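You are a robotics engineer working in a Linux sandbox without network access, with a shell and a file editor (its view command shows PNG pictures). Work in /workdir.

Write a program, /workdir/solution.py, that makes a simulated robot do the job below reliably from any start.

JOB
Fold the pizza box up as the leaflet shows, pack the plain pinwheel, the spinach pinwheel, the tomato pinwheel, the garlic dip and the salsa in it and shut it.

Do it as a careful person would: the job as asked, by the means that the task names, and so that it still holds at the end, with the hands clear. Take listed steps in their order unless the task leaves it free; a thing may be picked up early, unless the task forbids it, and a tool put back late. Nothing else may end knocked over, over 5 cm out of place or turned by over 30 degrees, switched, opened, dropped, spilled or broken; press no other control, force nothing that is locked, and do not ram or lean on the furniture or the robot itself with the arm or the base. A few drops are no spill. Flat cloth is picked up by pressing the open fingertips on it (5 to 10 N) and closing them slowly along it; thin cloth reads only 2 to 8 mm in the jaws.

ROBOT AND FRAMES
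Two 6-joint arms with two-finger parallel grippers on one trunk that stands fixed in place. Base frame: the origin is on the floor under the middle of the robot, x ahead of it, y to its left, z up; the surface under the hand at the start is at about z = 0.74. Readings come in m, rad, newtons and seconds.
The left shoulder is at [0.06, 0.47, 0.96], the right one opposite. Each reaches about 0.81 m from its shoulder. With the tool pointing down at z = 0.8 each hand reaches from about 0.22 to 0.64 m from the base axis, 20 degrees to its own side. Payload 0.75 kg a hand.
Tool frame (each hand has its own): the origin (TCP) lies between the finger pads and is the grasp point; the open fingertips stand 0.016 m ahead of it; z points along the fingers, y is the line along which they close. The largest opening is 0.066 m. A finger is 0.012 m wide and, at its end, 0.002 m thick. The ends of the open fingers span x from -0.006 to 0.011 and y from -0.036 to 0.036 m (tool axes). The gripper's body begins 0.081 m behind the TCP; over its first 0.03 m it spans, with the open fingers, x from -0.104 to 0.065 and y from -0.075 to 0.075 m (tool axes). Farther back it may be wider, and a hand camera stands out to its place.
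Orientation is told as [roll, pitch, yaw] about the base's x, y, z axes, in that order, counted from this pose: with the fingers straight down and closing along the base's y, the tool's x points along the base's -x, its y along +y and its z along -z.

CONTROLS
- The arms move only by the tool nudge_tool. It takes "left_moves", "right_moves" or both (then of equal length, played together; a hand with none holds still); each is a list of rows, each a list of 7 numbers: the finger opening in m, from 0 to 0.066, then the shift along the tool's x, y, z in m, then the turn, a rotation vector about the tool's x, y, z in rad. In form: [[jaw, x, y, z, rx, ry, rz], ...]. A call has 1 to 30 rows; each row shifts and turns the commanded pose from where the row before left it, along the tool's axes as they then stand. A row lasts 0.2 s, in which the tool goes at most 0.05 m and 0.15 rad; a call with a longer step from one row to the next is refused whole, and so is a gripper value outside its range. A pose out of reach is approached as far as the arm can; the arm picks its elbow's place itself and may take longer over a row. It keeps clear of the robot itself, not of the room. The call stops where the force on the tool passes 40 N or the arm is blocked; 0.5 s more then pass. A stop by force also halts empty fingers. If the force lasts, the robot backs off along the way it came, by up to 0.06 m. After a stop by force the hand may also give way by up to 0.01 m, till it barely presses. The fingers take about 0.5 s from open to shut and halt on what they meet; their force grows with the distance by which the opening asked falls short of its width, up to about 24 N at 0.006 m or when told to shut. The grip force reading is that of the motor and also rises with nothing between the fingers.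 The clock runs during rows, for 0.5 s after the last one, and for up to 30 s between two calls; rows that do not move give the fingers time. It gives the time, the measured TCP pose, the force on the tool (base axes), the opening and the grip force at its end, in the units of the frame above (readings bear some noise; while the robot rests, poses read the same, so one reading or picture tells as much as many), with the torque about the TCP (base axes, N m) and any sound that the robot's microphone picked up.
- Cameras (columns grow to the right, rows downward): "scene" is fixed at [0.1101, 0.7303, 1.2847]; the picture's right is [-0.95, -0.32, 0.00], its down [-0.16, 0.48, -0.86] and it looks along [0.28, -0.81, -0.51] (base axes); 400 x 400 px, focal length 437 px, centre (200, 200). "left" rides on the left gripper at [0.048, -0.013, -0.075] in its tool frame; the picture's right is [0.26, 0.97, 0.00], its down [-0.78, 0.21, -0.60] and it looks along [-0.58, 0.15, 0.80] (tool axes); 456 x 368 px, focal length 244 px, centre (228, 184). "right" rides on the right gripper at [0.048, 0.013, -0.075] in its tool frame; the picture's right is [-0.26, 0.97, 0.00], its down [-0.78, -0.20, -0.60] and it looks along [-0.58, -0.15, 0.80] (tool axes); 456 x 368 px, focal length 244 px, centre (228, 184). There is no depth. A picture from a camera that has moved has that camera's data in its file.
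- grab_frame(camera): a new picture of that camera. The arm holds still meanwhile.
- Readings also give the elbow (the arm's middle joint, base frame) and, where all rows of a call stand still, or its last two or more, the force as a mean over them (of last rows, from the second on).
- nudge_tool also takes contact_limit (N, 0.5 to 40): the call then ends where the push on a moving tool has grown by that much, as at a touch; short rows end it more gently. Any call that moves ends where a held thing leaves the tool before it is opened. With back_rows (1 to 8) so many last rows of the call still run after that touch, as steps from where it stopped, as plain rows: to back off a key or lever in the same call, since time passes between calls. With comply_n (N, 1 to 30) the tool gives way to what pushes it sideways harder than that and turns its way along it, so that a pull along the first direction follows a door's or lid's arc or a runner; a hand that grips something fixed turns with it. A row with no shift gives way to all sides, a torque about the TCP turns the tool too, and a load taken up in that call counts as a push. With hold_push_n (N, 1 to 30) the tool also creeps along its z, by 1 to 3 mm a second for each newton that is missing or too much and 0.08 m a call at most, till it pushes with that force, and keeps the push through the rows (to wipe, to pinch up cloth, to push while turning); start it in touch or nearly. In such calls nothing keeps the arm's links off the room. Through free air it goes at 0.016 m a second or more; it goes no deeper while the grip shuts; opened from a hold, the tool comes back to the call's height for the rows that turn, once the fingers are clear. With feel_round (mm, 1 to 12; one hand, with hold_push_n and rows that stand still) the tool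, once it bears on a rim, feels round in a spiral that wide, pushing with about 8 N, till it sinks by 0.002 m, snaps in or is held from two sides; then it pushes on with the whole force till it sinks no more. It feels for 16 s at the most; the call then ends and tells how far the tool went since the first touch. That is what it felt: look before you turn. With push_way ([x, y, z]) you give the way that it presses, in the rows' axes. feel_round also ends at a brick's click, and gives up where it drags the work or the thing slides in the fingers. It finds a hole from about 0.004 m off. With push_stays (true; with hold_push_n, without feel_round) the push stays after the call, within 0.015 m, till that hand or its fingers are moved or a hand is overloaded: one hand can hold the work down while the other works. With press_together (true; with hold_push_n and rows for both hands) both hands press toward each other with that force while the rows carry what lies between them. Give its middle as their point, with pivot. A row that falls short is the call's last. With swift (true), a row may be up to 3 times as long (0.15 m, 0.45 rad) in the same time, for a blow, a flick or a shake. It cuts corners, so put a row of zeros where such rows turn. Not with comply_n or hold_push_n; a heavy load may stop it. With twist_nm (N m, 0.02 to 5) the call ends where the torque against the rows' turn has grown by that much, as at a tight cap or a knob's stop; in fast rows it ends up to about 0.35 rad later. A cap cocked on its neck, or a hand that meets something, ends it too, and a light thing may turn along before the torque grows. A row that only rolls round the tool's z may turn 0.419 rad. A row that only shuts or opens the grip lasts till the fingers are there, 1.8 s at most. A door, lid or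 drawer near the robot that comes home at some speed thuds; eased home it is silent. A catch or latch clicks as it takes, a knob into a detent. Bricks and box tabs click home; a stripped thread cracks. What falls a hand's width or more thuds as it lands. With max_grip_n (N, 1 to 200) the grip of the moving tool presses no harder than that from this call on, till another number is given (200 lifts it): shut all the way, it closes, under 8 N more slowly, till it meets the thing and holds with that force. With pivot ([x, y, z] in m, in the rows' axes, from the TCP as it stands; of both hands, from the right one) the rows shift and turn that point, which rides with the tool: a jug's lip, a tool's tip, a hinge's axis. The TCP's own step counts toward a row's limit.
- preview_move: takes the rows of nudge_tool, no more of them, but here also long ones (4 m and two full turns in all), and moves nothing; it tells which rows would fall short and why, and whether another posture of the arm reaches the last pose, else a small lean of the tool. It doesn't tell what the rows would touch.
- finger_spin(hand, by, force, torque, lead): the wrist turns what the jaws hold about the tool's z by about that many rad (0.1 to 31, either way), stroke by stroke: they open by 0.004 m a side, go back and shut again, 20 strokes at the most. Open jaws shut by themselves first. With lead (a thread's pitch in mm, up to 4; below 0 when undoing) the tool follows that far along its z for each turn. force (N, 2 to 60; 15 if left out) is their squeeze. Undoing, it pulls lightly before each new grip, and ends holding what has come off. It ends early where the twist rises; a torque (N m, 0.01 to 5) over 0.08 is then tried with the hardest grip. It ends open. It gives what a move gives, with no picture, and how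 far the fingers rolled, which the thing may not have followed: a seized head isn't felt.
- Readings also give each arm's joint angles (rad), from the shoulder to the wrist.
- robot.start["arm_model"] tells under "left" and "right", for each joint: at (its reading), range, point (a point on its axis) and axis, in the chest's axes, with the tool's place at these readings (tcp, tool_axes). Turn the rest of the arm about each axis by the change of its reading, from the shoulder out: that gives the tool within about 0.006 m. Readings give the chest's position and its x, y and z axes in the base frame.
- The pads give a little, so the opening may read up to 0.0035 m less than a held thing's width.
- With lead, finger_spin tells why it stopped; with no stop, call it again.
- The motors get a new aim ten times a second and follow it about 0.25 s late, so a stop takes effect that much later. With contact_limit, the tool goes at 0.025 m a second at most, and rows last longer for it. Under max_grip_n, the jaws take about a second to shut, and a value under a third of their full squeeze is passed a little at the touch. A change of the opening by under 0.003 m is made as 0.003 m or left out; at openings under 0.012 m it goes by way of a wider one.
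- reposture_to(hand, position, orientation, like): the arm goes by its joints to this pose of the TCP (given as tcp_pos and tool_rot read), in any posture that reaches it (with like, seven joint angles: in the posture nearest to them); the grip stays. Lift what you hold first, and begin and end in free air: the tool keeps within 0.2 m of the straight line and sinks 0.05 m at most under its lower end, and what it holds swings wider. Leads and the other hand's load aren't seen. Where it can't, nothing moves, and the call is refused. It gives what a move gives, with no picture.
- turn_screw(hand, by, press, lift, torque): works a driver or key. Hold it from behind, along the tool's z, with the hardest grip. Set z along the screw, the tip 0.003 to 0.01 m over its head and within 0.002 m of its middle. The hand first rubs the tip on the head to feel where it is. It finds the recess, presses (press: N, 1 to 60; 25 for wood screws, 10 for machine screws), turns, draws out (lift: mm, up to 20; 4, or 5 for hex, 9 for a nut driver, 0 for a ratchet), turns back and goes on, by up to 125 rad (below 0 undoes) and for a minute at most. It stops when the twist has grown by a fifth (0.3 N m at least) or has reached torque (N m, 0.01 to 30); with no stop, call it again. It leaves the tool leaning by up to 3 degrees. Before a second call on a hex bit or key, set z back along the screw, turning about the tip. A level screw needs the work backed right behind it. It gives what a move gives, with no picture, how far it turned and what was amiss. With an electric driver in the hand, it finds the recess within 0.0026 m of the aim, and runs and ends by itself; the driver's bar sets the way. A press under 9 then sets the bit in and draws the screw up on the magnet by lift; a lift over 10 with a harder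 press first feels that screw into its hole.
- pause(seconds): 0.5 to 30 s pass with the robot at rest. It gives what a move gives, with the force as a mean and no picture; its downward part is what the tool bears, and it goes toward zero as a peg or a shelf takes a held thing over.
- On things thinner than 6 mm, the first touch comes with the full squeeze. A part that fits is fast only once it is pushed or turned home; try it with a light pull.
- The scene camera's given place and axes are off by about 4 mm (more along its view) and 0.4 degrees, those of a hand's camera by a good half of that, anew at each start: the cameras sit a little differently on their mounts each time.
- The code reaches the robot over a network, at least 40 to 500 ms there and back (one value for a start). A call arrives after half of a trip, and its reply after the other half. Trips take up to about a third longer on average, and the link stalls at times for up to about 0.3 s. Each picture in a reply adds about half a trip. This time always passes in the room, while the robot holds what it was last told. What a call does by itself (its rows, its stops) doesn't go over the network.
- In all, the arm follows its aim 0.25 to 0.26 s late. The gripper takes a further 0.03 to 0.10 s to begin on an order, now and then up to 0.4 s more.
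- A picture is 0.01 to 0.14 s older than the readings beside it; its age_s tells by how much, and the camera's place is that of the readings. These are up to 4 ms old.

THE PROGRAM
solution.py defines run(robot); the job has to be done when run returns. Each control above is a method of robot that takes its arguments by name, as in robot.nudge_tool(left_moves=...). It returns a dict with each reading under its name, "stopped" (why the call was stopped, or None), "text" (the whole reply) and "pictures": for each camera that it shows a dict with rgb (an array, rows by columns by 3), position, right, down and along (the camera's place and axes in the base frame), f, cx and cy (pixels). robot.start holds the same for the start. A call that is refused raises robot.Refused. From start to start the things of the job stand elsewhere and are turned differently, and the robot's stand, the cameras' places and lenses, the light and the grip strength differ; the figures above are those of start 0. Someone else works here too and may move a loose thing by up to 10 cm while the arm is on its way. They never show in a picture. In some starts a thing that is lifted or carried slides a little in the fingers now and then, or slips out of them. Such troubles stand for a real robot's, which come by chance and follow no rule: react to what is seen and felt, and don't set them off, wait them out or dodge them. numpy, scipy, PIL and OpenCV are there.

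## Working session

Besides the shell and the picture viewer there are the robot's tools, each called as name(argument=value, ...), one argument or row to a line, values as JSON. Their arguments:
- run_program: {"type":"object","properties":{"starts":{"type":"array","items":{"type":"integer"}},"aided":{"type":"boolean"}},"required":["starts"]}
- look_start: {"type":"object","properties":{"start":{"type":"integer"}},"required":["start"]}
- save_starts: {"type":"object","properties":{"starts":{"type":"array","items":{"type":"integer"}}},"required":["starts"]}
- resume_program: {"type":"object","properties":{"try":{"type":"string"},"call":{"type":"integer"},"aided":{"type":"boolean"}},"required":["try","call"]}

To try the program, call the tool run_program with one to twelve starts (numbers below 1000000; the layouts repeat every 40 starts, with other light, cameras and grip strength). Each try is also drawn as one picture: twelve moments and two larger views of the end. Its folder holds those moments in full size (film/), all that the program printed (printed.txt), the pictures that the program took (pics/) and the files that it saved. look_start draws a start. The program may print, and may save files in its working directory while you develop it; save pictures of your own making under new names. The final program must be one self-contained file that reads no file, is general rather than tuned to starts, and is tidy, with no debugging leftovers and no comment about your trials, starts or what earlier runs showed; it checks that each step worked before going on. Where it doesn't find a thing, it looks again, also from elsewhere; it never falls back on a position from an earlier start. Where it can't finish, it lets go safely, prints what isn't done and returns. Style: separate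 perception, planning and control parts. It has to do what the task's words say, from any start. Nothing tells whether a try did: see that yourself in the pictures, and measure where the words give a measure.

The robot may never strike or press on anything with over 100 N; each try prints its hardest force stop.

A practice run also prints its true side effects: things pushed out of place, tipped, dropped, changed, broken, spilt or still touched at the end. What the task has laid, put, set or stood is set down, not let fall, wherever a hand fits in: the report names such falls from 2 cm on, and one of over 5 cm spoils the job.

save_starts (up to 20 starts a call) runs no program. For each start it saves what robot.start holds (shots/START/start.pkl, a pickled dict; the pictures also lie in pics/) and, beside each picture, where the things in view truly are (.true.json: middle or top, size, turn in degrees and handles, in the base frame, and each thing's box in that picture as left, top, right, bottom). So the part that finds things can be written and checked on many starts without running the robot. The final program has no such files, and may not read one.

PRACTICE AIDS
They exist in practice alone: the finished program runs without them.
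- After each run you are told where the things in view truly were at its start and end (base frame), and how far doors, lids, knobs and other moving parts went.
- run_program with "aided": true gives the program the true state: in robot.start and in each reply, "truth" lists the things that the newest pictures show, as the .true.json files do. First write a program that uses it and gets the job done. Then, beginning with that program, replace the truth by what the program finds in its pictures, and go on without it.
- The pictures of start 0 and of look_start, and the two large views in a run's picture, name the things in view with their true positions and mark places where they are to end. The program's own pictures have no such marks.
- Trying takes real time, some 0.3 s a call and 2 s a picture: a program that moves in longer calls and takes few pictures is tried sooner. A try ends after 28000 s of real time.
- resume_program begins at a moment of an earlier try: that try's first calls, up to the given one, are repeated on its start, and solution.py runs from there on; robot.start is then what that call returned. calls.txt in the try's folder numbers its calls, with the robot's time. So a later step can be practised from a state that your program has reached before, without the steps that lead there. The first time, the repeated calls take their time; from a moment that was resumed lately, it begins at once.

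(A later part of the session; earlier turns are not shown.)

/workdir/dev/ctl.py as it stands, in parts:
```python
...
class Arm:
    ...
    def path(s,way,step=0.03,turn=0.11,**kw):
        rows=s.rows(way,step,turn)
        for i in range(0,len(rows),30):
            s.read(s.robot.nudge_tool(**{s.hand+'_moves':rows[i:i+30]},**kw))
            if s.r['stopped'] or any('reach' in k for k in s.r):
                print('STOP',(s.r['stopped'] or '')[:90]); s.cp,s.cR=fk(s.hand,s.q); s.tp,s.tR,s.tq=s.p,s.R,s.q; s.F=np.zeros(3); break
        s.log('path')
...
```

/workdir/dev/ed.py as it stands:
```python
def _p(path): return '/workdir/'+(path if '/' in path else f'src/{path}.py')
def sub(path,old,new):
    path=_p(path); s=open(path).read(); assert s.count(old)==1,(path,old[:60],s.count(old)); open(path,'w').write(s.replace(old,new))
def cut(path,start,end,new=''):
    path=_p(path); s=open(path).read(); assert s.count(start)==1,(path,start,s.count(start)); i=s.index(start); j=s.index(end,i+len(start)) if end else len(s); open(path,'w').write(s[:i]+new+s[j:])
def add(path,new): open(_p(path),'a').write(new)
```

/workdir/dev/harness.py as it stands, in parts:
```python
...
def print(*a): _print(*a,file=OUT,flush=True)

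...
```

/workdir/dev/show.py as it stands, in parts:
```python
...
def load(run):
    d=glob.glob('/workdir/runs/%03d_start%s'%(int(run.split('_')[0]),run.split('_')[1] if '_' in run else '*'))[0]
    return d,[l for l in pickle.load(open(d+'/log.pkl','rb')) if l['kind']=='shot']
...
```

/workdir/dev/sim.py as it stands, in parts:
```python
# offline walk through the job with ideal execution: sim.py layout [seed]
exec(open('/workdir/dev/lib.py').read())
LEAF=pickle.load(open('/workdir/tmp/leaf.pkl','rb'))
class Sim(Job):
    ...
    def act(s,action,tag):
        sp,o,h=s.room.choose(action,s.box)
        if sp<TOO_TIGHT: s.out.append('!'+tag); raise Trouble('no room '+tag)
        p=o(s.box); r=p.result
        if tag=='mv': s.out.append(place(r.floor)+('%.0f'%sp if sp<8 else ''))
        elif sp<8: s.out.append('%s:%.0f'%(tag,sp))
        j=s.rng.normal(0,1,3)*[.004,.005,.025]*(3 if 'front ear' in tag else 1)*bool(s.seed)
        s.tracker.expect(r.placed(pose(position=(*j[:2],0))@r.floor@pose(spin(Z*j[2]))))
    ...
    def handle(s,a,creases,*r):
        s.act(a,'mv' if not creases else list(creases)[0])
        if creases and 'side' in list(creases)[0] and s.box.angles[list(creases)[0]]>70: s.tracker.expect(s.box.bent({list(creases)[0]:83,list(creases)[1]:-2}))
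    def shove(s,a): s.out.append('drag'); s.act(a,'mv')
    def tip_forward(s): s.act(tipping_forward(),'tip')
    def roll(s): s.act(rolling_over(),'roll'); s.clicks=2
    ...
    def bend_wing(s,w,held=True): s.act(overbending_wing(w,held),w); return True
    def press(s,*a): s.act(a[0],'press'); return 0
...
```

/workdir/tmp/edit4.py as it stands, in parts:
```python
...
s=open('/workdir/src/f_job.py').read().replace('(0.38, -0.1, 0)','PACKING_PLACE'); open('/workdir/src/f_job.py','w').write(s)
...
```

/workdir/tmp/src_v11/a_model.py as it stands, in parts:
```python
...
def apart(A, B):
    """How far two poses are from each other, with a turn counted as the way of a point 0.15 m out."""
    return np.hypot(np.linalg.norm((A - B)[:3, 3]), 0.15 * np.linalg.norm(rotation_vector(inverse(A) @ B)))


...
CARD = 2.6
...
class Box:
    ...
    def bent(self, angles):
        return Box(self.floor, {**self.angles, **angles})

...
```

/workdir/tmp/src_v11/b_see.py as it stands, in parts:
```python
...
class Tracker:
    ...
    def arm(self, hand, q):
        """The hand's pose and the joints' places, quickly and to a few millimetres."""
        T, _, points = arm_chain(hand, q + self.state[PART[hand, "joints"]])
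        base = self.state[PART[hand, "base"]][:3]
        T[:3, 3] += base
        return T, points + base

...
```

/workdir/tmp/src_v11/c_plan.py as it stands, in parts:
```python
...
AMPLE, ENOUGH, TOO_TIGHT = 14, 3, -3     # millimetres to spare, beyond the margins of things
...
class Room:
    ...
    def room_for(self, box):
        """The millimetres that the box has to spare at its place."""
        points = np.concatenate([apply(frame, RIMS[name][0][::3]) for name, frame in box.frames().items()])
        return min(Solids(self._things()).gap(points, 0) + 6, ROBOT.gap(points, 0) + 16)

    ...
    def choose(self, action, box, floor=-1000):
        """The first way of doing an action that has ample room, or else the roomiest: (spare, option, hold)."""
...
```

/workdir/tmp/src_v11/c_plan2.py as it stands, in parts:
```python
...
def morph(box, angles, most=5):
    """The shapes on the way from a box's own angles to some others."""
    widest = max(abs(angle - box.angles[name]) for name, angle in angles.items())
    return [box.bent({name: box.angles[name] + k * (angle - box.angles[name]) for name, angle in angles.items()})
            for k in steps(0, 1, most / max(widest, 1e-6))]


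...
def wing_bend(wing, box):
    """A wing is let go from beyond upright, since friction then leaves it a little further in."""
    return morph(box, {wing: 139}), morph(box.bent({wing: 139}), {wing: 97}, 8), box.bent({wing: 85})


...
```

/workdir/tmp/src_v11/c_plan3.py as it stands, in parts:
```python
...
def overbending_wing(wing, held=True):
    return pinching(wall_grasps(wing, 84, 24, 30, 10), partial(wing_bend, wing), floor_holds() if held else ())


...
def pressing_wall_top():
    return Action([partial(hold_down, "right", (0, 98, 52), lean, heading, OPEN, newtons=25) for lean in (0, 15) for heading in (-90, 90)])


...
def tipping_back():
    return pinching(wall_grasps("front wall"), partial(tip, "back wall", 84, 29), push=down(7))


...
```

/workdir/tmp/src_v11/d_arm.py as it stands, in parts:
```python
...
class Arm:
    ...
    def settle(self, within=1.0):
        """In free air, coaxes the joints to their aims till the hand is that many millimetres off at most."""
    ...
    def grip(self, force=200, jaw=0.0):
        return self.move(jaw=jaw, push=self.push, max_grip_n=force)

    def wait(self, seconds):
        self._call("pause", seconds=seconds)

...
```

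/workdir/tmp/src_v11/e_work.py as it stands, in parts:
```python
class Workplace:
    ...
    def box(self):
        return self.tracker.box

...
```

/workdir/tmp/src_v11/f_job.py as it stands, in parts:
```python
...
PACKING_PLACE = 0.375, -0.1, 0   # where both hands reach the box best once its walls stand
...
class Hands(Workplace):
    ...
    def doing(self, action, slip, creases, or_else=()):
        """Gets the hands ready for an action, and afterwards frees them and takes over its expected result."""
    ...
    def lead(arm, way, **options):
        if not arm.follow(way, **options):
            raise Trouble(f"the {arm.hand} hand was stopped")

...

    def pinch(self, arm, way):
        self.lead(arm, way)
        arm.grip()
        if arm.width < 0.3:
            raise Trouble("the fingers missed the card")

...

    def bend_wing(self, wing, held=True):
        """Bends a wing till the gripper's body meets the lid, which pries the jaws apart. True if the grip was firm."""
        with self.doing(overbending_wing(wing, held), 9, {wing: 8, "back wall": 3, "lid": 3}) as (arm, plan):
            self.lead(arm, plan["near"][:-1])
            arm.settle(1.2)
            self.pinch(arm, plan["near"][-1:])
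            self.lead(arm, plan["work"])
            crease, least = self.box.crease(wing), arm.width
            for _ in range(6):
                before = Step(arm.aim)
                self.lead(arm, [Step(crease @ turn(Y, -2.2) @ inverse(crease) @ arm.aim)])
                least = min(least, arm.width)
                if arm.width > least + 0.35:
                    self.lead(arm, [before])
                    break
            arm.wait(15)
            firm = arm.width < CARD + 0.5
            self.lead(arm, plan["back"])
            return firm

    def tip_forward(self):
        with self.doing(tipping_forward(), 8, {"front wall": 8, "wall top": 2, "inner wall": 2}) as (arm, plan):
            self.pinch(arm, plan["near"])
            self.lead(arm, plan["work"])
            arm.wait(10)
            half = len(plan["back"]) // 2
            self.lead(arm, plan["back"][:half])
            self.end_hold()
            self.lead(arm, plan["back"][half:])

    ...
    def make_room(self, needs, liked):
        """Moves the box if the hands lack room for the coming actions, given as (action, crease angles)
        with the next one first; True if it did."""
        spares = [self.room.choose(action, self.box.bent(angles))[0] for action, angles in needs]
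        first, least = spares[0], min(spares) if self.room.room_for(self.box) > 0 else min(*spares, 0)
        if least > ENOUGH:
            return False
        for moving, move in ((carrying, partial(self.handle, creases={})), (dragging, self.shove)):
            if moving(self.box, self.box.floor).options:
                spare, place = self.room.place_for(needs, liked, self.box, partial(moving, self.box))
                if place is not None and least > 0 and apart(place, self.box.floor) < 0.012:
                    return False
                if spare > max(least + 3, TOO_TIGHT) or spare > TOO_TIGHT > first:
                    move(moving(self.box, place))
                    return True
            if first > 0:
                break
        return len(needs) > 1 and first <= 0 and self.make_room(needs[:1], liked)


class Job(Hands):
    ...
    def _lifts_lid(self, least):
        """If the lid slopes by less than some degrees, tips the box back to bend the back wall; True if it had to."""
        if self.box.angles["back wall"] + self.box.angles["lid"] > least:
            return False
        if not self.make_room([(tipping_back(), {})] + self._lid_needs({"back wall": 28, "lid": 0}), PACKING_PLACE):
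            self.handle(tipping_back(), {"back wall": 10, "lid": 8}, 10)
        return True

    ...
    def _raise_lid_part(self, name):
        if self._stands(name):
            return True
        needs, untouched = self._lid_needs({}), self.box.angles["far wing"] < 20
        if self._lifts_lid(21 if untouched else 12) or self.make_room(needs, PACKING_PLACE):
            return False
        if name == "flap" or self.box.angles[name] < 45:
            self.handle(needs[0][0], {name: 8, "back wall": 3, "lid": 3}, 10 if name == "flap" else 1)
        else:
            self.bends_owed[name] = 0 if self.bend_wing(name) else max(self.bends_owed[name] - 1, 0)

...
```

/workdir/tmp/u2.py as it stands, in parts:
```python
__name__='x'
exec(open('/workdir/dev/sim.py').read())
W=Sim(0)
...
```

```bash
cd /workdir && cat > tmp/e12.py <<'EOF'
import sys; sys.path.insert(0,'/workdir/dev')
from ed import *
cut('f_job','    def bend_wing(self, wing, held=True):','    def tip_forward(self):','''    def bend_wing(self, wing, held=True):
        """Bends a wing as far as the gripper's body lets it. True if the card has not pried the jaws apart."""
        with self.doing(overbending_wing(wing, held), 9, {wing: 8, "back wall": 3, "lid": 3}) as (arm, plan):
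            self.lead(arm, plan["near"][:-1])
            arm.settle(1.2)
            self.pinch(arm, plan["near"][-1:])
            self.lead(arm, plan["work"])
            arm.wait(15)
            firm = arm.width < CARD + 0.5
            self.lead(arm, plan["back"])
            return firm

    def tip_back(self):
        """The front wall is held lightly and pressed on afterwards, since the strain works its tabs loose."""
        with self.doing(tipping_back(), 9, {"back wall": 10, "lid": 8}) as (arm, plan):
            self.pinch(arm, plan["near"], 20)
            self.lead(arm, plan["work"])
            arm.wait(10)
            self.lead(arm, plan["back"])
        with suppress(Trouble):
            self.press(pressing_wall_top(), 1)

''')
sub('f_job','''    def pinch(self, arm, way):
        self.lead(arm, way)
        arm.grip()
''','''    def pinch(self, arm, way, newtons=200):
        self.lead(arm, way)
        arm.grip(newtons)
''')
sub('f_job','self.handle(tipping_back(), {"back wall": 10, "lid": 8}, 10)','self.tip_back()')
sub('c_plan2','return morph(box, {wing: 139}), morph(box.bent({wing: 139}), {wing: 97}, 8), box.bent({wing: 85})','return morph(box, {wing: 146.6}), morph(box.bent({wing: 146.6}), {wing: 97}, 8), box.bent({wing: 85})')
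sub('f_job','''        if self._lifts_lid(21 if untouched else 12) or self.make_room(needs, PACKING_PLACE):
            return False
''','''        if self._lifts_lid(21 if untouched else 12) or self.make_room(needs, PACKING_PLACE):
            return False
        if self.room.choose(needs[0][0], self.box)[0] < TOO_TIGHT and self._lifts_lid(21):
            return False
''')
sub('dev/sim.py',"    def tip_forward(s):","    def tip_back(s): s.act(tipping_back(),'tipback'); s.act(pressing_wall_top(),'pw')\n    def tip_forward(s):")
EOF
python3 tmp/e12.py && time python3 dev/sim.py 17,4,1,16,3,14 0; cat dev/wings3.py | head -40
```

```text
17/0 [364 -60 -23] A [390 -200 -0] B [360 -220 -5] C [380 -150 -0] D E [375 -100 0] F G H 15s
4/0 [362 -12 1] A drag [390 -200 0] B [360 -220 -5] C [380 -150 -0] D E [375 -100 0] F G H 17s
1/0 [378 -132 -1] A [390 -200 -0] B [360 -220 -5] C [380 -150 -0] D E [375 -100 0] F G H 16s
16/0 [352 -83 1] A drag [350 -200 0] [390 -200 0] B [360 -220 -5] C [380 -150 -0] D E [375 -100 0] F G H 17s
3/0 [381 -163 11] A [390 -220 5] lift far back ear:5 lift far side:5 sq:5 B [360 -220 -5] C [350 -170 -0] roll:7 D E [375 -100 0] F G H 29s
14/0 [361 -160 2] A [390 -200 0] B [360 -220 -5] C [380 -150 -0] [380 -150 0] [380 -150 0] [380 -150 0] [380 -150 0] [380 -150 0] [380 -150 0] [380 -150 0] [380 -150 0] [380 -150 0] [380 -150 0] [380 -150 0] FAIL 45s
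import sys,glob,re
for d in sorted(glob.glob(f'/workdir/runs/{sys.argv[1]}_start*')):
    lines=open(d+'/out.txt').read().split('\n')
    for k,l in enumerate(lines):
        if 'WING' not in l: continue
        st=re.findall(r'(\d+)/([\d.]+)/([\d.na]+) w([\d.]+)',l); pre=[x for x in lines[:k] if ' == ' in x][-1]; post=[x for x in lines[k:] if ' == ' in x or 'DONE' in x][0]
        bw=lambda x:(re.search(r'BW=(\d+)',x) or [0,0])[1]
        print(d[-3:],l.split()[1][0],re.search(r'wing, \d+, (-?\d+), (-?\d+), (-?\d+)',pre).groups()[2].rjust(3),' '.join('%s/%s'%(p[1:],t[1:])+('(%s)'%w if float(w)>2.05 else '') for c,p,t,w in st[1:-1][2:]),re.search(r'g\d+',l)[0] if re.search(r'g\d+',l) else '',l[l.rindex('=>'):],'BW',bw(pre),bw(post))
real	1m20.593s
user	2m2.361s
sys	0m0.324s
```

```bash
cd /workdir && cat > tmp/e13.py <<'EOF'
import sys; sys.path.insert(0,'/workdir/dev')
from ed import *
sub('f_job','''        first, least = spares[0], min(spares) if self.room.room_for(self.box) > 0 else min(*spares, 0)
        if least > ENOUGH:
            return False
''','''        room = self.room.room_for(self.box)
        first, least = spares[0], min(*spares, room + AMPLE / 2)
        if least > ENOUGH and room > 0:
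            return False
''')
sub('f_job','if place is not None and least > 0 and apart(place, self.box.floor) < 0.012:','if place is not None and min(least, room) > 0 and apart(place, self.box.floor) < 0.012:')
EOF
python3 tmp/e13.py && time python3 dev/sim.py all 1
```

```text
0/1 [331 -102 5] A [390 -200 -0] sq:3 B far front ear:6 C [380 -150 0] roll:8 D [375 -100 0] E [375 -100 0] F G H 21s
1/1 [378 -132 -1] A [390 -200 0] sq:3 B far front ear:6 C [380 -150 0] roll:8 D [375 -100 0] E [375 -100 0] F G H 20s
2/1 [357 -82 7] A drag [390 -200 0] lift near side:7 B [360 -220 -5] C [380 -150 -0] D near back ear:6 E [375 -100 0] [375 -100 0] near wing:5 F G H 19s
3/1 [381 -163 11] A [390 -220 5] lift near side:5 lift far back ear:6 B C [350 -170 -0] [380 -150 5] roll:6 D E [375 -100 -0] [375 -100 0] near wing:5 F G H 39s
4/1 [362 -12 1] A drag [390 -200 0] lift near side:7 B [360 -220 -5] C [380 -150 -0] D near back ear:6 E [375 -100 0] [375 -100 0] near wing:5 F G H 20s
5/1 [441 -214 17] A near side:7 [350 -200 0]5 B C [380 -150 0] roll:8 D [375 -100 0] E [375 -100 0] F G H 21s
6/1 [291 -165 -20] A [350 -200 -0] [390 -200 0] [390 -200 -0] B [360 -220 -5] C [365 -170 -5] roll:5 D [375 -100 0] E [375 -100 0] near wing:2 F G H 26s
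7/1 [391 -166 9] A lift near side:4 B [360 -220 -5] C [380 -150 -0] roll:8 D [375 -100 0] E [375 -100 0] F G H 20s
8/1 [406 -125 -3] A [350 -200 0]5 B C [380 -150 0] roll:8 D [375 -100 0] E [375 -100 0] F G H 20s
9/1 [393 -234 -16] A [390 -200 -0] sq:3 B far front ear:6 C [365 -190 -10] [380 -150 -0] D E [375 -100 -0] [375 -100 0] near wing:5 F G H 41s
10/1 [335 -123 11] A [390 -200 0] sq:3 B far front ear:6 [360 -220 -5] C [380 -150 0] D near back ear:6 E [375 -100 0] [375 -100 0] near wing:5 F G H 20s
11/1 [368 -121 1] A [350 -200 0] [390 -200 0] [390 -200 -0] B [360 -220 -5] C [380 -170 -5] tip:7 D [375 -100 0] E [375 -100 0] near wing:2 F G H 25s
12/1 [426 -175 -7] A lift far back ear:7 B [360 -220 -5] C [380 -150 -0] roll:8 D [375 -100 0] E [375 -100 0] F G H 22s
13/1 [446 -238 30] A [390 -220 -0] lift near side:6 [350 -220 -0] B near front ear:6 C [380 -150 -0] roll:4 D E [375 -120 5] [375 -120 5] [375 -120 5] [375 -120 5] [375 -120 5] F G H 77s
14/1 [361 -160 2] A [350 -200 0] [390 -200 -0] [390 -200 0] B [360 -220 -5] C [380 -150 -0] roll:8 D near back ear:5 E [375 -100 -0] [375 -100 0] near wing:4 F G H 27s
15/1 [397 -186 5] A B [360 -220 -5] C [380 -150 -0] roll:8 D [375 -100 0] E [375 -100 0] F G H 20s
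16/1 [352 -83 1] A drag [350 -200 0] [390 -200 -0] [390 -200 0] B [360 -220 -5] C [380 -150 -0] D near back ear:5 E [375 -100 -0] [375 -100 0] near wing:4 F G H 20s
17/1 [364 -60 -23] A [390 -200 0] sq:3 B far front ear:6 C [380 -150 0] roll:8 D [375 -100 0] E [375 -100 0] F G H 21s
18/1 [433 -258 -1] A B far front ear:3 C [380 -210 -0] [380 -150 0] roll:4 D E [375 -120 0] [375 -120 -0] [375 -120 -0] near wing:7 F G H 122s
19/1 [352 -148 -11] A [390 -200 0] sq:3 B far front ear:6 C [380 -170 -5] roll:6 D [375 -100 -0] E [375 -100 0] F G H 23s
real	5m55.432s
user	9m44.477s
sys	0m0.468s
```

```bash
cd /workdir && sed -n 268,378p src/b_see.py
```

```text
    edge = np.maximum(np.linalg.norm(across, axis=2) - np.linalg.norm(change(along), axis=2), 0)
    edge[(side > 3) & (across.sum(2) > 0)] = 0
    return (seen * edge / (edge + 0.18)).sum(1) / np.maximum(seen.sum(1), 0.7 * len(ROUND))


def find_discs(camera, picture, middle, within):
    """The round things of the goods' size that lie on the table, the tray or the box's floor near a place."""
    def grid(place, half, pitch):
        offsets = np.arange(-half, half + pitch / 2, pitch)
        return np.stack(np.meshgrid(place[0] + offsets, place[1] + offsets, TABLE + (HEIGHT + 3) * MM), -1).reshape(-1, 3)

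    def shown(points):
        return (sample(picture.open.astype(np.float32), camera.pixels(points)) > 0.5) & (camera.depth(points) > 0.06)

    tops, discs = grid(middle, within, 4 * MM), []
    tops = tops[shown(tops)]
    scores = roundness(camera, picture, tops)
    while len(discs) < 9 and scores.max(initial=0) > 0.33:
        fine = grid(tops[scores.argmax()], 5 * MM, MM)
        fine_scores = roundness(camera, picture, fine)
        top = np.average(fine, 0, np.exp(40 * fine_scores))
        scores[np.linalg.norm(tops - top, axis=1) < 1.7 * RADIUS * MM] = 0
        rim = top + np.r_[0.86 * ROUND, 0.93 * ROUND] * RADIUS * MM
        if shown(rim).any():
            colour = np.median(sample(picture.colour, camera.pixels(rim[shown(rim)])), axis=0)
            discs.append(Disc(top, fine_scores.max(), -np.diff(np.log(colour + 6))))
    return discs


def name_discs(discs, known):
    """Which disc is which of the goods, by the colour of its rim and by the places where they were last seen."""
    def doubt(disc, name):
        usual, palest, round_enough = map(np.array, LOOKS[name])
        tint = usual * np.clip(disc.tint @ usual / (usual @ usual), palest, 1.4)
        strange = min(((disc.tint - tint) ** 2).sum() / (0.03 + 0.06 * np.linalg.norm(tint)) ** 2, 16)
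        stayed = name in known and np.linalg.norm((disc.top - known[name])[:2]) < 0.018
        return min(strange - 14 * stayed + 60 * max(round_enough - disc.roundness, 0), 9)

    doubts = np.array([[doubt(disc, name) for name in GOODS] for disc in discs]).reshape(-1, len(GOODS))
    return {GOODS[k]: discs[i] for i, k in zip(*linear_sum_assignment(doubts)) if doubts[i, k] < 9}


def twist(axis, point):
    return np.r_[np.cross(point, axis), axis]


def six_twists(frame):
    return np.array([np.r_[axis, 0, 0, 0] for axis in frame[:3, :3].T]
                    + [twist(axis, frame[:3, 3]) for axis in frame[:3, :3].T])


def small_pose(six):
    return pose(spin(six[3:]), six[:3])


def _unknowns():
    """Everything that the pictures have to tell, and how far off it may be before they do."""
    degree = np.radians(1)
    spreads = {"place": [0.1, 0.1, 0.5], "creases": [0.7 * degree] * len(CREASES),
               "wobble": [0.4 * MM] * 3 + [0.1 * degree] * 3}
    for hand in SIGN:
        spreads[hand, "joints"] = np.array([1.2, 1.2, 1.2, 2.2, 2.2, 2.2]) * degree
        spreads[hand, "flex"] = np.array([0, 0.1, 0.15, 0.8, 0.8, 0]) * degree + 1e-6
        spreads[hand, "play"] = np.full(6, 0.15) * degree
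        spreads[hand, "base"] = [5 * MM] * 3 + [0.3 * degree] * 3
        spreads[hand, "mount"] = [2.5 * MM] * 3 + [0.3 * degree] * 3
    ends = np.cumsum([len(spread) for spread in spreads.values()])
    return ({key: slice(end - len(spread), end) for (key, spread), end in zip(spreads.items(), ends)},
            np.concatenate(list(spreads.values())))


PART, FIRST_SPREAD = _unknowns()
Sight = namedtuple("Sight", "hand q heading width picture")
FITS, UNCLEAR, DIFFERS = "fits", "unclear", "differs"
Fit = namedtuple("Fit", "state information cost matched stray surprise")


class Tracker:
    """Keeps one estimate of the box's place, its creases and the errors of arms and cameras,
    and corrects it by fitting the box's outline to each picture (an iterated Kalman filter)."""

    def __init__(self, start):
        self.state, self.covariance = np.zeros(len(FIRST_SPREAD)), np.diag(FIRST_SPREAD ** 2)
        self.state[PART["place"]] = 0.37, -0.14, 0
        self.mount, self.lens, self.white, self.free_views, self.rival = {}, {}, {}, {}, {}
        self.lookalikes, self.locked = [], {}
        for hand in SIGN:
            shot = start["pictures"][hand]
            place = pose(np.array([shot["right"], shot["down"], shot["along"]]).T, shot["position"])
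            place[:3, :3] = Rotation.from_matrix(place[:3, :3]).as_matrix()
            self.mount[hand] = inverse(read_pose(start, hand)) @ place
            self.lens[hand] = shot["f"], np.array([shot["cx"], shot["cy"]]) - 0.5, shot["rgb"].shape[:2]

    # ---- what the estimate says

    @property
    def box(self):
        return self._box(self.state)

    @staticmethod
    def _box(state):
        return Box(on_table(*state[PART["place"]]), zip(CREASES, np.degrees(state[PART["creases"]])))

    @staticmethod
    def _joint_errors(state, hand, q, heading):
        load = gravity_torques(hand, q)
        side = np.clip(load / 0.03 + heading, -1, 1)
        return (state[PART[hand, "joints"]] + state[PART[hand, "flex"]] * load + state[PART[hand, "play"]] * side,
                load, side)

    def hand_pose(self, hand, q):
```

```bash
cd /workdir && python3 - <<'EOF'
import sys; sys.path.insert(0,'/workdir/dev')
from ed import *
sub('f_job','if place is not None and min(least, room) > 0 and apart','if place is not None and min(first, room) > 0 and apart')
EOF
cat dev/lib.py | head -70; cat dev/show.py; grep -n "tomato\|TROUBLE\|trying" runs/075_start134/out.txt | cut -c1-260 | tail -30
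```

```text
import glob,pickle,time,json,sys
exec(''.join(open(f).read() for f in sorted(glob.glob('/workdir/src/*.py'))))
from PIL import Image, ImageDraw
np.set_printoptions(precision=1,suppress=True,linewidth=170)
SHORT={n:''.join(w[0] for w in n.split()).upper() for n in CREASES}; SHORT.update({'far wing':'FWi','near wing':'NWi','flap':'FL'})
def overlay(tr,sight,rgb,state=None,tag=''):
    state=tr.state if state is None else state
    cam=tr._view(state,sight.hand,sight.q,sight.heading)[1]; o=outline_of(tr._box(state),cam); im=rgb.copy(); P=sight.picture
    im[P.misfit(o.drawn)]=(255,0,255)
    e=~P.open&grown(P.open,1); im[e]=(0,120,255)
    g=P.card_edges(o.pixels,o.normals,3)
    for p,x in zip(o.pixels,g): cv2.circle(im,tuple(int(round(v*8)) for v in p),8,(255,0,0) if not abs(x)<2 else (0,255,0),-1,shift=3)
    im=Image.fromarray(im); ImageDraw.Draw(im).text((2,2),tag,fill=(255,255,0)); return im
def montage(ims,cols=3,sc=1,out='/workdir/tmp/m.png'):
    w,h=int(456*sc),int(368*sc); W=Image.new('RGB',(w*cols,h*((len(ims)+cols-1)//cols)))
    for k,im in enumerate(ims): W.paste(im.resize((w,h),Image.LANCZOS),((k%cols)*w,(k//cols)*h))
    W.save(out)
def startof(s): return pickle.load(open(f'/workdir/shots/{s}/start.pkl','rb'))
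def why(room,action,box,top=6):
    out=[]
    for hold in (action.holds or [None])[:2]:
      H=hold and hold(box)
      for o in ([hold] if hold else [])+list(action.options):
        plan=o(box); q=None; m={}
        def put(k,v,tag):
            if v<m.get(k,(99,))[0]: m[k]=(v,tag)
        for pn,part in plan.parts.items():
            for k,step in enumerate(part):
                tag='%s%d'%(pn[0],k); q=room.tracker.joints_for(plan.hand,step.pose,q)
                if q is None: put('FAR',-999,tag); break
                T,_,J=arm_chain(plan.hand,q); P,R=arm_balls(T,J,step.jaw or plan.start.jaw); n=2*len(FINGER_POINTS)
                put('reach',(0.602-np.linalg.norm(J[4]-J[0]))/MM,tag); put('robot',ROBOT.gap(P,R),tag)
                j=np.minimum(q-JOINT_RANGE[0],JOINT_RANGE[1]-q).argmin(); put('q%d'%j,(joint_margin(q)-.04)*200,tag); put('straight',(q[4]-.22)*200,tag)
                for name,th in room.things.items():
                    if th: put(name,Solids(th).gap(P,R),tag)
                if H and o is not hold and room.tracker.joints_for(H.hand,H.contact) is not None: put('other',Solids(room._arm_blocks(H.hand,room.tracker.joints_for(H.hand,H.contact),H.start.jaw,25)).gap(P,R),tag)
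                g=Solids([table_block(2)]).gap(P[n:],R[n:]); g<0 and put('table',g,tag)
                if step.box: g=Solids(box_blocks(step.box,2)).gap(P[n:],R[n:]); g<0 and put('box',g,tag)
            if q is None: break
        args=[tuple(a) if isinstance(a,Grasp) else a for a in o.args if not isinstance(a,(partial,np.ndarray))]
        out.append((min([v for v,_ in m.values()]+[99])+(1e4 if o is hold else 0),('HOLD ' if o is hold else '')+str(args)+' '+' '.join('%s=%.0f@%s'%(k,*v) for k,v in m.items() if v[0]<14)))
      for _,l in sorted(out,key=lambda t:-t[0])[:top]: print('   ',l)
      break
def unplain(o):
    if isinstance(o,tuple) and len(o)==3 and isinstance(o[0],str) and o[0]=='Box': return Box(*o[1:])
    if isinstance(o,dict): return {k:unplain(v) for k,v in o.items()}
    return o
def state_of(run,cp,n=None):
    d=glob.glob('/workdir/runs/%03d_start%s'%(int(run.split('_')[0]),run.split('_')[1]))[0]
    st=unplain(pickle.load(open(f'{d}/cp_{cp}.pkl','rb'))); tr=Tracker.__new__(Tracker); tr.__dict__.update(st['tracker']); tr.free_views={}
    if n:
        l=[l for l in pickle.load(open(d+'/log.pkl','rb')) if 'x' in l and l['n']>=n][0]; tr.state,tr.covariance=l['x'].copy(),l['P'].copy(); tr.rival=l['rival']
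    class A: pass
    arms={}
    for h,a in st['arms'].items(): arms[h]=A(); arms[h].__dict__.update(a)
    room=Room(tr,arms); room.things=st['things']; return tr,room,st
def place(T): return '[%.0f %.0f %.0f]'%(*T[:2,3]*1e3,np.degrees(np.arctan2(T[1,0],T[0,0])))
# show.py run cols scale idx...   overlays of logged looks -> tmp/m.png  (idx with 't' suffix: truth angles, 'r': raw)
exec(open('/workdir/dev/lib.py').read())
def load(run):
    d=glob.glob('/workdir/runs/%03d_start%s'%(int(run.split('_')[0]),run.split('_')[1] if '_' in run else '*'))[0]
    return d,[l for l in pickle.load(open(d+'/log.pkl','rb')) if l['kind']=='shot']
def setup(d,l):
    tr=Tracker(startof(int(d.split('start')[-1]))) if 'lens' not in l else Tracker.__new__(Tracker)
    if 'lens' in l: tr.mount,tr.lens,tr.white,tr.free_views={l['cam']:l['mount']},{l['cam']:l['lens']},{},{}
    tr.rival={}; tr.lookalikes=l.get('alike',[]); tr.state,tr.covariance=l['x'].copy(),l['P'].copy(); tr.white[l['cam']]=l['white']
    return tr,tr.sight(*l['args'],l['pic']['rgb'])
if __name__=='__main__':
    d,L=load(sys.argv[1]); ims=[]
    for a in sys.argv[4:]:
        l=L[int(a.rstrip('r'))]
        if 'x' not in l or a[-1]=='r':
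            im=Image.fromarray(l['pic']['rgb']); ImageDraw.Draw(im).text((2,2),a+' '+l['tag'][:50],fill=(255,255,0)); ims.append(im); continue
        tr,si=setup(d,l); ims.append(overlay(tr,si,l['pic']['rgb'],l['fit'],a+' '+l['tag']))
    montage(ims,int(sys.argv[2]),float(sys.argv[3]))
55:fold the flap up: the fingers missed the card; trying again
68:675 == ferry tomato pinwheel t=2061
71:pack the five things: the tomato pinwheel is not in the fingers; trying again
77:722 == ferry tomato pinwheel t=2145
92:pack the five things: the tomato pinwheel is not to be seen; trying again
94:779 == ferry tomato pinwheel t=2243
103:pack the five things: the tomato pinwheel does not keep its place; trying again
107:834 == ferry tomato pinwheel t=2349
116:pack the five things: the tomato pinwheel does not keep its place; trying again
117:884 == ferry tomato pinwheel t=2450
127:pack the five things: the tomato pinwheel does not keep its place; trying again
128:925 == ferry tomato pinwheel t=2530
136:pack the five things: the tomato pinwheel does not keep its place; trying again
137:TROUBLE Enough()
```

```bash
cd /workdir && sed -n 60,95p runs/075_start134/out.txt | cut -c1-240; python3 - <<'EOF'
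import pickle
L=pickle.load(open('/workdir/runs/075_start134/log.pkl','rb'))
S=[l for l in L if l['kind']=='shot']
print([(k,l['n'],l['cam'][0]) for k,l in enumerate(S) if 675<l['n']<800])
print(S[-1].keys()); print([l for l in L if l['kind']!='shot'][-1].keys())
EOF
cat dev/harness.py | head -120
```

```text
614 == lid_push[False, 30, 0] hold_down[left, (0, 10, 1.3), 32, 100, 66.0] spare 14 t=1907 [381 -83 -5.4d] BW=24 FL=83 FBE=86 FWi=85 NBE=84 NWi=85
630 == hold_down[(0, 98, 52), 15, -90, 66.0]  spare 14 t=1961 [381 -83 -5.5d] BW=24 L=9 FL=83 FBE=86 FWi=85 NBE=86 NWi=85
638 DONE f t=1984 [381 -83 -5.2d] BW=39 L=9 FL=83 FBE=87 FWi=85 NBE=86 NWi=85 
646 == ferry plain pinwheel t=2002
648   #143 l uncl m0 s0.0 z0 err -1 -3 -0.1d WT=93-7~1 IW=86+8~1 BW=39+3~2 FL=83-3~2 FWi=85-4~2 NWi=85-3~2
     pl[-42 -43 13] sp(435 219 14) to(355 190 14) ga(504 156 14) sa(420 126 14)
661 == ferry spinach pinwheel t=2033
     pl[-42 -43 13] sp[-5 5 13] to(355 190 14) ga(504 156 14) sa(420 126 14)
675 == ferry tomato pinwheel t=2061
   STOP 685 stopped in row 12 (left hand): the held thing left the tool; the commanded pose is now the measured one
     pl[-42 -43 13] sp[-5 5 13] to(443 64 25) tilt90 ga(504 157 14) sa(420 126 14)
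pack the five things: the tomato pinwheel is not in the fingers; trying again
702   #157 l uncl m79 s0.0 z1 err -3 -2 -0.3d WT=93-7~1 IW=86+8~1 FL=83-3~1 FWi=85-5~1 NWi=85-4~1
704   #158 l diff m151 s2.0 z0 err -3 -3 -0.2d WT=93-7~1 IW=86+8~1 FL=83-3~1 FWi=85-5~1 NWi=85-4~1
708   #160 l uncl m98 s0.0 z3 err -2 -2 -0.1d WT=93-7~1 IW=86+8~1 FL=83-3~1 FWi=85-5~1 NWi=85-4~1
714   #163 l uncl m0 s0.0 z0 err -2 -2 -0.1d WT=93-7~1 IW=86+8~1 FL=83-3~1 FWi=85-5~1 NWi=85-4~1
716   #164 l uncl m17 s0.0 z0 err -2 -2 -0.2d WT=93-7~1 IW=86+8~1 FL=83-3~1 FWi=85-5~1 NWi=85-4~1
722 == ferry tomato pinwheel t=2145
724   #168 l diff m424 s1.9 z0 err -3 -1 -0.3d WT=93-7~1 IW=86+8~1 FL=83-3~1 FWi=85-5~1 NWi=85-4~1
726   #169 l diff m168 s2.9 z0 err -2 -4 -0.3d WT=93-7~1 IW=86+8~1 FL=83-3~1 FWi=85-5~1 NWi=85-4~1
728   #170 l uncl m89 s1.1 z1 err -2 -3 -0.2d WT=93-7~1 IW=86+8~1 FL=83-3~1 FWi=85-5~1 NWi=85-4~1
730   #171 l uncl m9 s0.0 z0 err -2 -3 -0.2d WT=93-7~1 IW=86+8~1 FL=83-3~1 FWi=85-5~1 NWi=85-4~1
734   #173 l uncl m82 s0.0 z0 err -2 -3 -0.2d WT=93-7~1 IW=86+8~1 FL=83-3~1 FWi=85-5~1 NWi=85-4~1
740   #176 l uncl m84 s0.0 z0 err -2 -2 -0.2d WT=93-7~1 IW=86+8~1 FL=83-3~1 FWi=85-5~1 NWi=85-4~1
742   #177 l diff m301 s2.6 z0 err -3 -1 -0.4d WT=93-7~1 IW=86+8~1 BW=39+3~1 FL=83-3~1 FWi=85-5~1 NWi=85-4~1
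744   #178 l diff m73 s5.4 z0 err -2 -3 -0.6d WT=93-7~1 IW=86+8~1 FL=83-3~1 FWi=85-5~1 NWi=85-4~1
746   #179 l diff m72 s5.2 z0 err -2 -4 -0.4d WT=93-7~1 IW=86+8~1 FL=83-3~1 FWi=85-5~1 NWi=85-4~1
752   #182 l uncl m97 s0.0 z1 err -2 -3 -0.2d WT=93-7~1 IW=86+8~1 FL=83-3~1 FWi=85-5~1 NWi=85-4~1
758   #185 l uncl m43 s0.0 z0 err -2 -3 -0.2d WT=93-7~1 IW=86+8~1 FL=83-3~1 FWi=85-5~1 NWi=85-4~1
764   #188 l uncl m0 s0.0 z0 err -2 -3 -0.2d WT=93-7~1 IW=86+8~1 FL=83-3~1 FWi=85-5~1 NWi=85-4~1
766   #189 l uncl m74 s0.0 z0 err -2 -3 -0.2d WT=93-7~1 IW=86+8~1 FL=83-3~1 FWi=85-5~1 NWi=85-4~1
     pl[-42 -43 13] sp[-5 5 13] to(443 64 25) tilt90 ga(504 157 14) sa(420 126 14)
pack the five things: the tomato pinwheel is not to be seen; trying again
779   #196 l uncl m21 s0.0 z0 err -1 -2 -0.6d WT=93-7~1 IW=86+8~1 FL=83-3~1 FWi=85-5~0 NWi=85-4~1
779 == ferry tomato pinwheel t=2243
787   #200 l diff m69 s4.7 z0 err -2 -5 -0.4d WT=93-7~1 IW=86+8~1 FL=83-3~1 FWi=85-5~0 NWi=85-4~1


# ---- dev harness
import pickle,base64,time
np.set_printoptions(precision=1,suppress=True,linewidth=170)
LOG=[]; LIMIT=[1800]
class Enough(Exception): pass
def tname(n): return 'pizza box '+n.replace('far ','left ').replace('near ','right ').replace('wing','lid wing').replace('flap','lid flap')
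SHORT={n:''.join(w[0] for w in n.split()).upper() for n in CREASES}; SHORT.update({'far wing':'FWi','near wing':'NWi','flap':'FL'})
class Spy:
    def __init__(s,robot,n=0):
        s.robot,s.start,s.Refused,s.n=robot,robot.start,robot.Refused,n; s.truth={}; s.seen=[]; s.note(robot.start)
    def note(s,r):
        if r.get('truth') is not None:
            s.seen=[t['name'] for t in r['truth']]
            for t in r['truth']: s.truth[t['name']]=t
        s.t=r.get('t',getattr(s,'t',0))
        for k in r:
            if 'reach' in k or 'sound' in k or 'hear' in k or 'short' in k: print('   !!',s.n,k[:40],str(r[k])[:80])
        if r.get('stopped'): print('   STOP',s.n,r['stopped'][:120])
    def __getattr__(s,k):
        def f(**kw):
            if s.t>LIMIT[0]: raise Enough()
            r=getattr(s.robot,k)(**kw); s.n+=1; s.note(r); return r
        return f
def true_box(spy,old):
    ang={n:spy.truth[tname(n)]['now'] if tname(n) in spy.seen else old.angles[n] for n in CREASES}
    B=Box(np.eye(4),ang); P=[];Q=[]
    if 'pizza box' in spy.seen: P.append([0,0,0]);Q.append(spy.truth['pizza box']['centre'])
    F=B.frames()
    for n in CREASES:
        if tname(n) in spy.seen and all(tname(m) in spy.seen for m in lineage(n)[1:-1]) and 'ear' not in n and 'wing' not in n:
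            P.append(F[n][:3,3]);Q.append(spy.truth[tname(n)]['pivot'])
    if not P: return Box(old.floor,ang)
    P,Q=np.array(P,float),np.array(Q); T=old.floor.copy(); b=spy.truth['pizza box']
    flat='pizza box' in spy.seen and b['tilt']==0 and b['centre'][2]<.7425
    if 'pizza box' in spy.seen:
        y=np.radians(b['yaw']+180)
        if flat or abs(np.angle(np.exp(1j*(y-np.arctan2(T[1,0],T[0,0])))))>.05: T[:3,:3]=spin(Z*y)
    R=Rotation.align_vectors(np.r_[Q-Q.mean(0),T[:3,:3].T*.02],np.r_[P-P.mean(0),np.eye(3)*.02])[0].as_matrix()
    if flat: R=spin(Z*np.arctan2(R[1,0],R[0,0]))
    T=pose(R,Q.mean(0)-R@P.mean(0))
    if flat: T[2,3]=TABLE+CARD*MM/2
    return Box(T,ang)
ONLY=[]
def describe(B):
    e=Rotation.from_matrix(B.floor[:3,:3]).as_euler('xyz',degrees=True); p=B.floor[:3,3]*1e3
    return '[%.0f %.0f %.1fd'%(p[0],p[1],e[2])+(' z%.0f r%.0f p%.0f'%(p[2]-741.3,e[0],e[1]) if abs(e[:2]).max()>.5 or p[2]>743 else '')+'] '+' '.join('%s=%.0f'%(SHORT[n],a) for n,a in B.angles.items() if abs(a)>=2 and (not ONLY or SHORT[n] in ONLY))
def tips(A,B):
    T=inverse(B.floor)@A.pose
    return ' '.join('(%.0f %.0f %.1f)'%tuple(apply(T,[0,sg*A.width/2*MM,0])*1e3+[0,0,1.3]) for sg in((-1,1) if A.width>4 else (0,)))
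TRUE=[Box(on_table(.35,-.15,0),{n:0 for n in CREASES})]
def truth():
    if SPY.truth: TRUE[0]=true_box(SPY,TRUE[0])
    return TRUE[0]
def rep(tag,A):
    B=truth()
    print(SPY.n,tag,A.hand[0],'w%.1f g%.0f'%(A.width,A.squeeze),tips(A,B if SPY.truth else A.tracker.box),describe(B) if SPY.truth else ''); return B
def snap(cam='scene',tag=''):
    LOG.append(dict(kind='shot',tag=tag,cam=cam,pic=SPY.grab_frame(camera=cam)['pictures'][cam]))
def checkpoint(name,W):
    W.right.wait(.5)
    st=dict(n=SPY.n,truth=SPY.truth,true=TRUE[0],tracker={k:v for k,v in W.tracker.__dict__.items() if k not in('last','free_views')},things=W.room.things,
            W={k:v for k,v in W.__dict__.items() if k not in('tracker','arms','left','right','room','view')},
            arms={h:{k:v for k,v in a.__dict__.items() if k not in('robot','tracker','reply','partner')} for h,a in W.arms.items()})
    pickle.dump(plain(st),open(f'cp_{name}.pkl','wb'))
def plain(o):
    if isinstance(o,Box): return ('Box',o.floor,o.angles)
    if isinstance(o,dict): return {k:plain(v) for k,v in o.items()}
    return o
def unplain(o):
    if isinstance(o,tuple) and len(o)==3 and isinstance(o[0],str) and o[0]=='Box': return Box(*o[1:])
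    if isinstance(o,dict): return {k:unplain(v) for k,v in o.items()}
    return o
def begin(robot,make):
    global SPY
    st=unplain(pickle.loads(base64.b64decode(RESUME))) if RESUME else None
    SPY=Spy(robot,st['n'] if st else 0)
    if st: SPY.start={**robot.start,'pictures':{h:dict(right=X,down=Y,along=Z,position=X,f=1,cx=1,cy=1,rgb=np.zeros((2,2,3))) for h in SIGN}}
    W=make(SPY)
    if st:
        SPY.truth={**st['truth'],**SPY.truth}; TRUE[0]=st['true']
        W.tracker.__dict__.update(st['tracker']); W.room.things={k:[(*b,False)[:4] for b in t] for k,t in st['things'].items()}; W.__dict__.update(st['W'])
        if not W.tracker.lookalikes: W.tracker.lookalikes=[f for k,t in W.room.things.items() for b in t for f in faces(inverse(b[0]),-b[1]/MM,b[1]/MM)]
        for h,a in W.arms.items(): a.__dict__.update({k:v for k,v in st['arms'][h].items() if k!='lost'})
    return W
def savelog(): pickle.dump(LOG,open('log.pkl','wb'))
_play=Arm._play
def play(s,rows,**o):
    if not rows: return True
    m=min(joint_margin(r[0]) for r in rows)
    if m<.02: print('   LIMIT',np.degrees(min((r[0] for r in rows),key=joint_margin)))
    ok=_play(s,rows,**o); LOG.append(dict(kind='move',hand=s.hand,n=SPY.n,q=s.q,aim=s.aim_q,heading=s.heading,trim=s.trim.copy(),push=s.push,rows=len(rows),w=s.width,g=s.squeeze,err=(s.pose-s.aim)[:3,3]*1e3,f=s.reply[s.hand+'_force'])); return ok
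Arm._play=play
_sight=Tracker.sight
def sight(s,*a): SPY.shot=a; return _sight(s,*a)
Tracker.sight=sight
_correct=Tracker.correct
QUIET=[False]
def correct(s,si,search=0.):
    x,P,rv=s.state.copy(),s.covariance.copy(),dict(s.rival); t=time.process_time(); v=_correct(s,si,search); t=time.process_time()-t; B=truth(); E=s._box(s.last.state)
    d=inverse(B.floor)@E.floor
    bad=' '.join('%s=%.0f%+.0f~%.0f'%(SHORT[n],B.angles[n],E.angles[n]-B.angles[n],s.doubt(s.bends([n]))) for n in CREASES if abs(E.angles[n]-B.angles[n])>2.5)
    tag='%s %s%s m%.0f s%.1f z%.0f'%(si.hand[0],v[:4],'*' if search else '',s.last.matched,s.last.stray,s.last.surprise)+(' err %.0f %.0f %.1fd %s'%(*(E.floor-B.floor)[:2,3]*1e3,np.degrees(np.arctan2(d[1,0],d[0,0])),bad) if SPY.truth else ' '+describe(E))
    if not QUIET[0] or v!=FITS: print(SPY.n,'  #%d'%sum(l['kind']=='shot' for l in LOG),tag)
    LOG.append(dict(kind='shot',tag=tag,cam=si.hand,args=SPY.shot[:4],pic=dict(rgb=SPY.shot[4]),x=x,P=P.astype('f8'),search=search,alike=s.lookalikes,rival=rv,fit=s.last.state.copy(),white=s.white[si.hand],mount=s.mount[si.hand],lens=s.lens[si.hand],floor=B.floor,angles=B.angles,n=SPY.n,cpu=t,
                    truth={n:SPY.truth[n] for n in SPY.seen if 'pizza' not in n}))
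    return v
Tracker.correct=correct
TALK=[True]; FINE=[99]
def lead(arm,way,**o):
    n=FINE[0] if len(way)>8 else 99
    for k in range(0,max(len(way),1),n):
        ok=arm.follow(way[k:k+n],**o)
        if TALK[0] and way: rep('   .',arm)
        if not ok: break
    if not ok: raise Trouble(f"the {arm.hand} hand was stopped")
Hands.lead=staticmethod(lead)
_doing=Hands.doing
def doing(s,action,slip,creases,or_else=()):Traceback (most recent call last):
  File "<stdin>", line 4, in <module>
KeyError: 'n'
```

```bash
cd /workdir && python3 - <<'EOF'
import pickle
L=pickle.load(open('/workdir/runs/075_start134/log.pkl','rb'))
S=[l for l in L if l['kind']=='shot']
print([(k,l['n'],l['cam'][0]) for k,l in enumerate(S) if 675<l.get('n',0)<800])
EOF
python3 dev/show.py 75_134 4 0.8 156r 157r 158r 159r 161r 162r 165r 168r 169r 177r 178r 179r; sed -n 120,200p dev/harness.py
```

```text
[(150, 677, 'l'), (151, 691, 'l'), (152, 693, 'l'), (153, 694, 'l'), (154, 696, 'l'), (155, 698, 'l'), (156, 700, 'l'), (157, 702, 'l'), (158, 704, 'l'), (159, 706, 'l'), (160, 708, 'l'), (161, 710, 'l'), (162, 712, 'l'), (163, 714, 'l'), (164, 716, 'l'), (165, 718, 'l'), (166, 720, 'l'), (167, 722, 'l'), (168, 724, 'l'), (169, 726, 'l'), (170, 728, 'l'), (171, 730, 'l'), (172, 732, 'l'), (173, 734, 'l'), (174, 736, 'l'), (175, 738, 'l'), (176, 740, 'l'), (177, 742, 'l'), (178, 744, 'l'), (179, 746, 'l'), (180, 748, 'l'), (181, 750, 'l'), (182, 752, 'l'), (183, 754, 'l'), (184, 756, 'l'), (185, 758, 'l'), (186, 760, 'l'), (187, 762, 'l'), (188, 764, 'l'), (189, 766, 'l'), (190, 768, 'l'), (191, 770, 'l'), (192, 772, 'l'), (193, 773, 'l'), (194, 775, 'l'), (195, 777, 'l'), (196, 779, 'l'), (197, 781, 'l'), (198, 783, 'l'), (199, 785, 'l'), (200, 787, 'l'), (201, 789, 'l'), (202, 791, 'l'), (203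, 793, 'l'), (204, 795, 'l'), (205, 797, 'l'), (206, 799, 'l')]
def doing(s,action,slip,creases,or_else=()):
    sp,o,h=s.room.choose(action,s.box)
    def nm(o): return o and o.func.__name__+str([tuple(a) if isinstance(a,Grasp) else a.func.__name__ if isinstance(a,partial) else a for a in o.args if not isinstance(a,np.ndarray)]).replace("'","").replace('right, ','')
    print(SPY.n,'==',nm(o),nm(h) or '','spare %.0f t=%.0f'%(sp,SPY.t),describe(truth()) if SPY.truth and not TALK[0] else ''); return _doing(s,action,slip,creases,or_else)
Hands.doing=doing
_insist=Arm.insist
def insist(s,way,most):
    f=s.follow
    def follow(w,**o):
        r=f(w,**o); TALK[0] and rep('   i e%.0f,%.0f,%.0f F%.0f,%.0f,%.0f'%(*(s.aim-s.pose)[:3,3]*1e3,*s.push[0]),s); return r
    s.follow=follow
    try: return _insist(s,way,most)
    finally: del s.follow
Arm.insist=insist
_print=print; OUT=open('out.txt','w')
def print(*a): _print(*a,file=OUT,flush=True)

def goods(W):
    B=truth(); o=[]
    for n in GOODS:
        t=SPY.truth.get(n)
        if t:
            c=np.array(t['centre']); l=apply(inverse(B.floor),c)*1e3
            o.append('%s'%n[:2]+('[%.0f %.0f %.0f]'%(*l[:2],c[2]*1e3-740) if abs(l[:2]).max()<100 else '(%.0f %.0f %.0f)'%(*c[:2]*1e3,c[2]*1e3-740))+(' tilt%.0f'%t['tilt'] if t['tilt'] else ''))
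    return ' '.join(o)
_name_discs=name_discs
def name_discs(discs,known):
    f=_name_discs(discs,known); SPY.discs=discs,f; return f
_spot=Workplace.spot
def spot(s,*a):
    r=_spot(s,*a); d,f=SPY.discs; LOG[-1]['discs']=[tuple(x) for x in d]
    if not QUIET[0] or TALK[0]: print(SPY.n,'  spot',' '.join('%s%.2f'%(n[:2],f[n].roundness)+('(%.0f,%.0f)'%tuple((s.goods[n]-SPY.truth[n]['centre'])[:2]*1e3) if n in SPY.truth else '') for n in r),'| other',' '.join('%.2f'%x.roundness for x in d if not any(x is y for y in f.values()) and x.roundness>.5))
    return r
Workplace.spot=spot
_ferry=Hands.ferry
def ferry(s,n):
    print(SPY.n,'== ferry',n,'t=%.0f'%SPY.t)
    try: return _ferry(s,n)
    finally: print('    ',goods(s))
Hands.ferry=ferry
_held=Hands._feel_for
def held(s,n):
    if TALK[0] and n in SPY.truth: print('     held w%.1f g%.1f'%(s.left.width,s.left.squeeze),np.round(apply(inverse(s.left.pose),SPY.truth[n]['centre'])*1e3),'tilt',SPY.truth[n]['tilt'],'z%.0f'%(SPY.truth[n]['centre'][2]*1e3-740))
    return _held(s,n)
Hands._feel_for=held
def wall(tag,A):
    a=[SPY.truth[tname(n)]['now'] for n in ('front wall','wall top','inner wall')]; h=np.radians(np.cumsum(a)); L=np.array([48.9,6.9,50.1]); B=truth()
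    T=inverse(B.floor)@A.pose
    print(SPY.n,tag,'w%.1f g%.0f'%(A.width,A.squeeze),'%.1f %.1f %.1f'%tuple(a),'tab v%.1f z%.1f'%(101.6+L@np.cos(h),L@np.sin(h)),tips(A,B),'lean%.0f'%np.degrees(np.arcsin(-T[1,2])),'' if all(tname(n) in SPY.seen for n in ('front wall','wall top','inner wall')) else 'STALE', 'z%.0f'%(B.floor[2,3]*1e3-741.3) if B.floor[2,3]>.743 else '')
_latch=Hands._latch
def latch(s,A,plan):
    if not SPY.truth: return _latch(s,A,plan)
    g=A.grip
    def grip(*a): r=g(*a); wall('   grip%s'%(a and a[0] or ''),A); return r
    A.grip=grip
    try: return _latch(s,A,plan)
    finally: del A.grip; wall('   latched',A)
Hands._latch=latch

_bend_wing=Hands.bend_wing
def bend_wing(s,wing,held=True):
    if not SPY.truth: return _bend_wing(s,wing,held)
    A=s.right; log=[]; a=lambda n:SPY.truth[tname(n)]['now'] if tname(n) in SPY.seen else np.nan
    def ang(T): d=-(inverse(s.box.crease(wing))@T)[:3,2]; return np.degrees(np.arctan2(d[2],d[0]))
    def note(): 
        if A.width<9: log.append('%.0f/%.1f/%.1f w%.1f'%(ang(A.aim),ang(A.pose),a(wing),A.width))
    f,w=A.follow,A.wait
    def follow(*x,**o): r=f(*x,**o); note(); return r
    def wait(x): w(x); note(); log.append('g%.0f slope%.0f'%(A.squeeze,a('back wall')+a('lid')))
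    A.follow,A.wait=follow,wait
    try: return _bend_wing(s,wing,held)
    finally: del A.follow,A.wait; print('    WING',wing,' | '.join(log),'=> %.1f'%a(wing))
Hands.bend_wing=bend_wing
```

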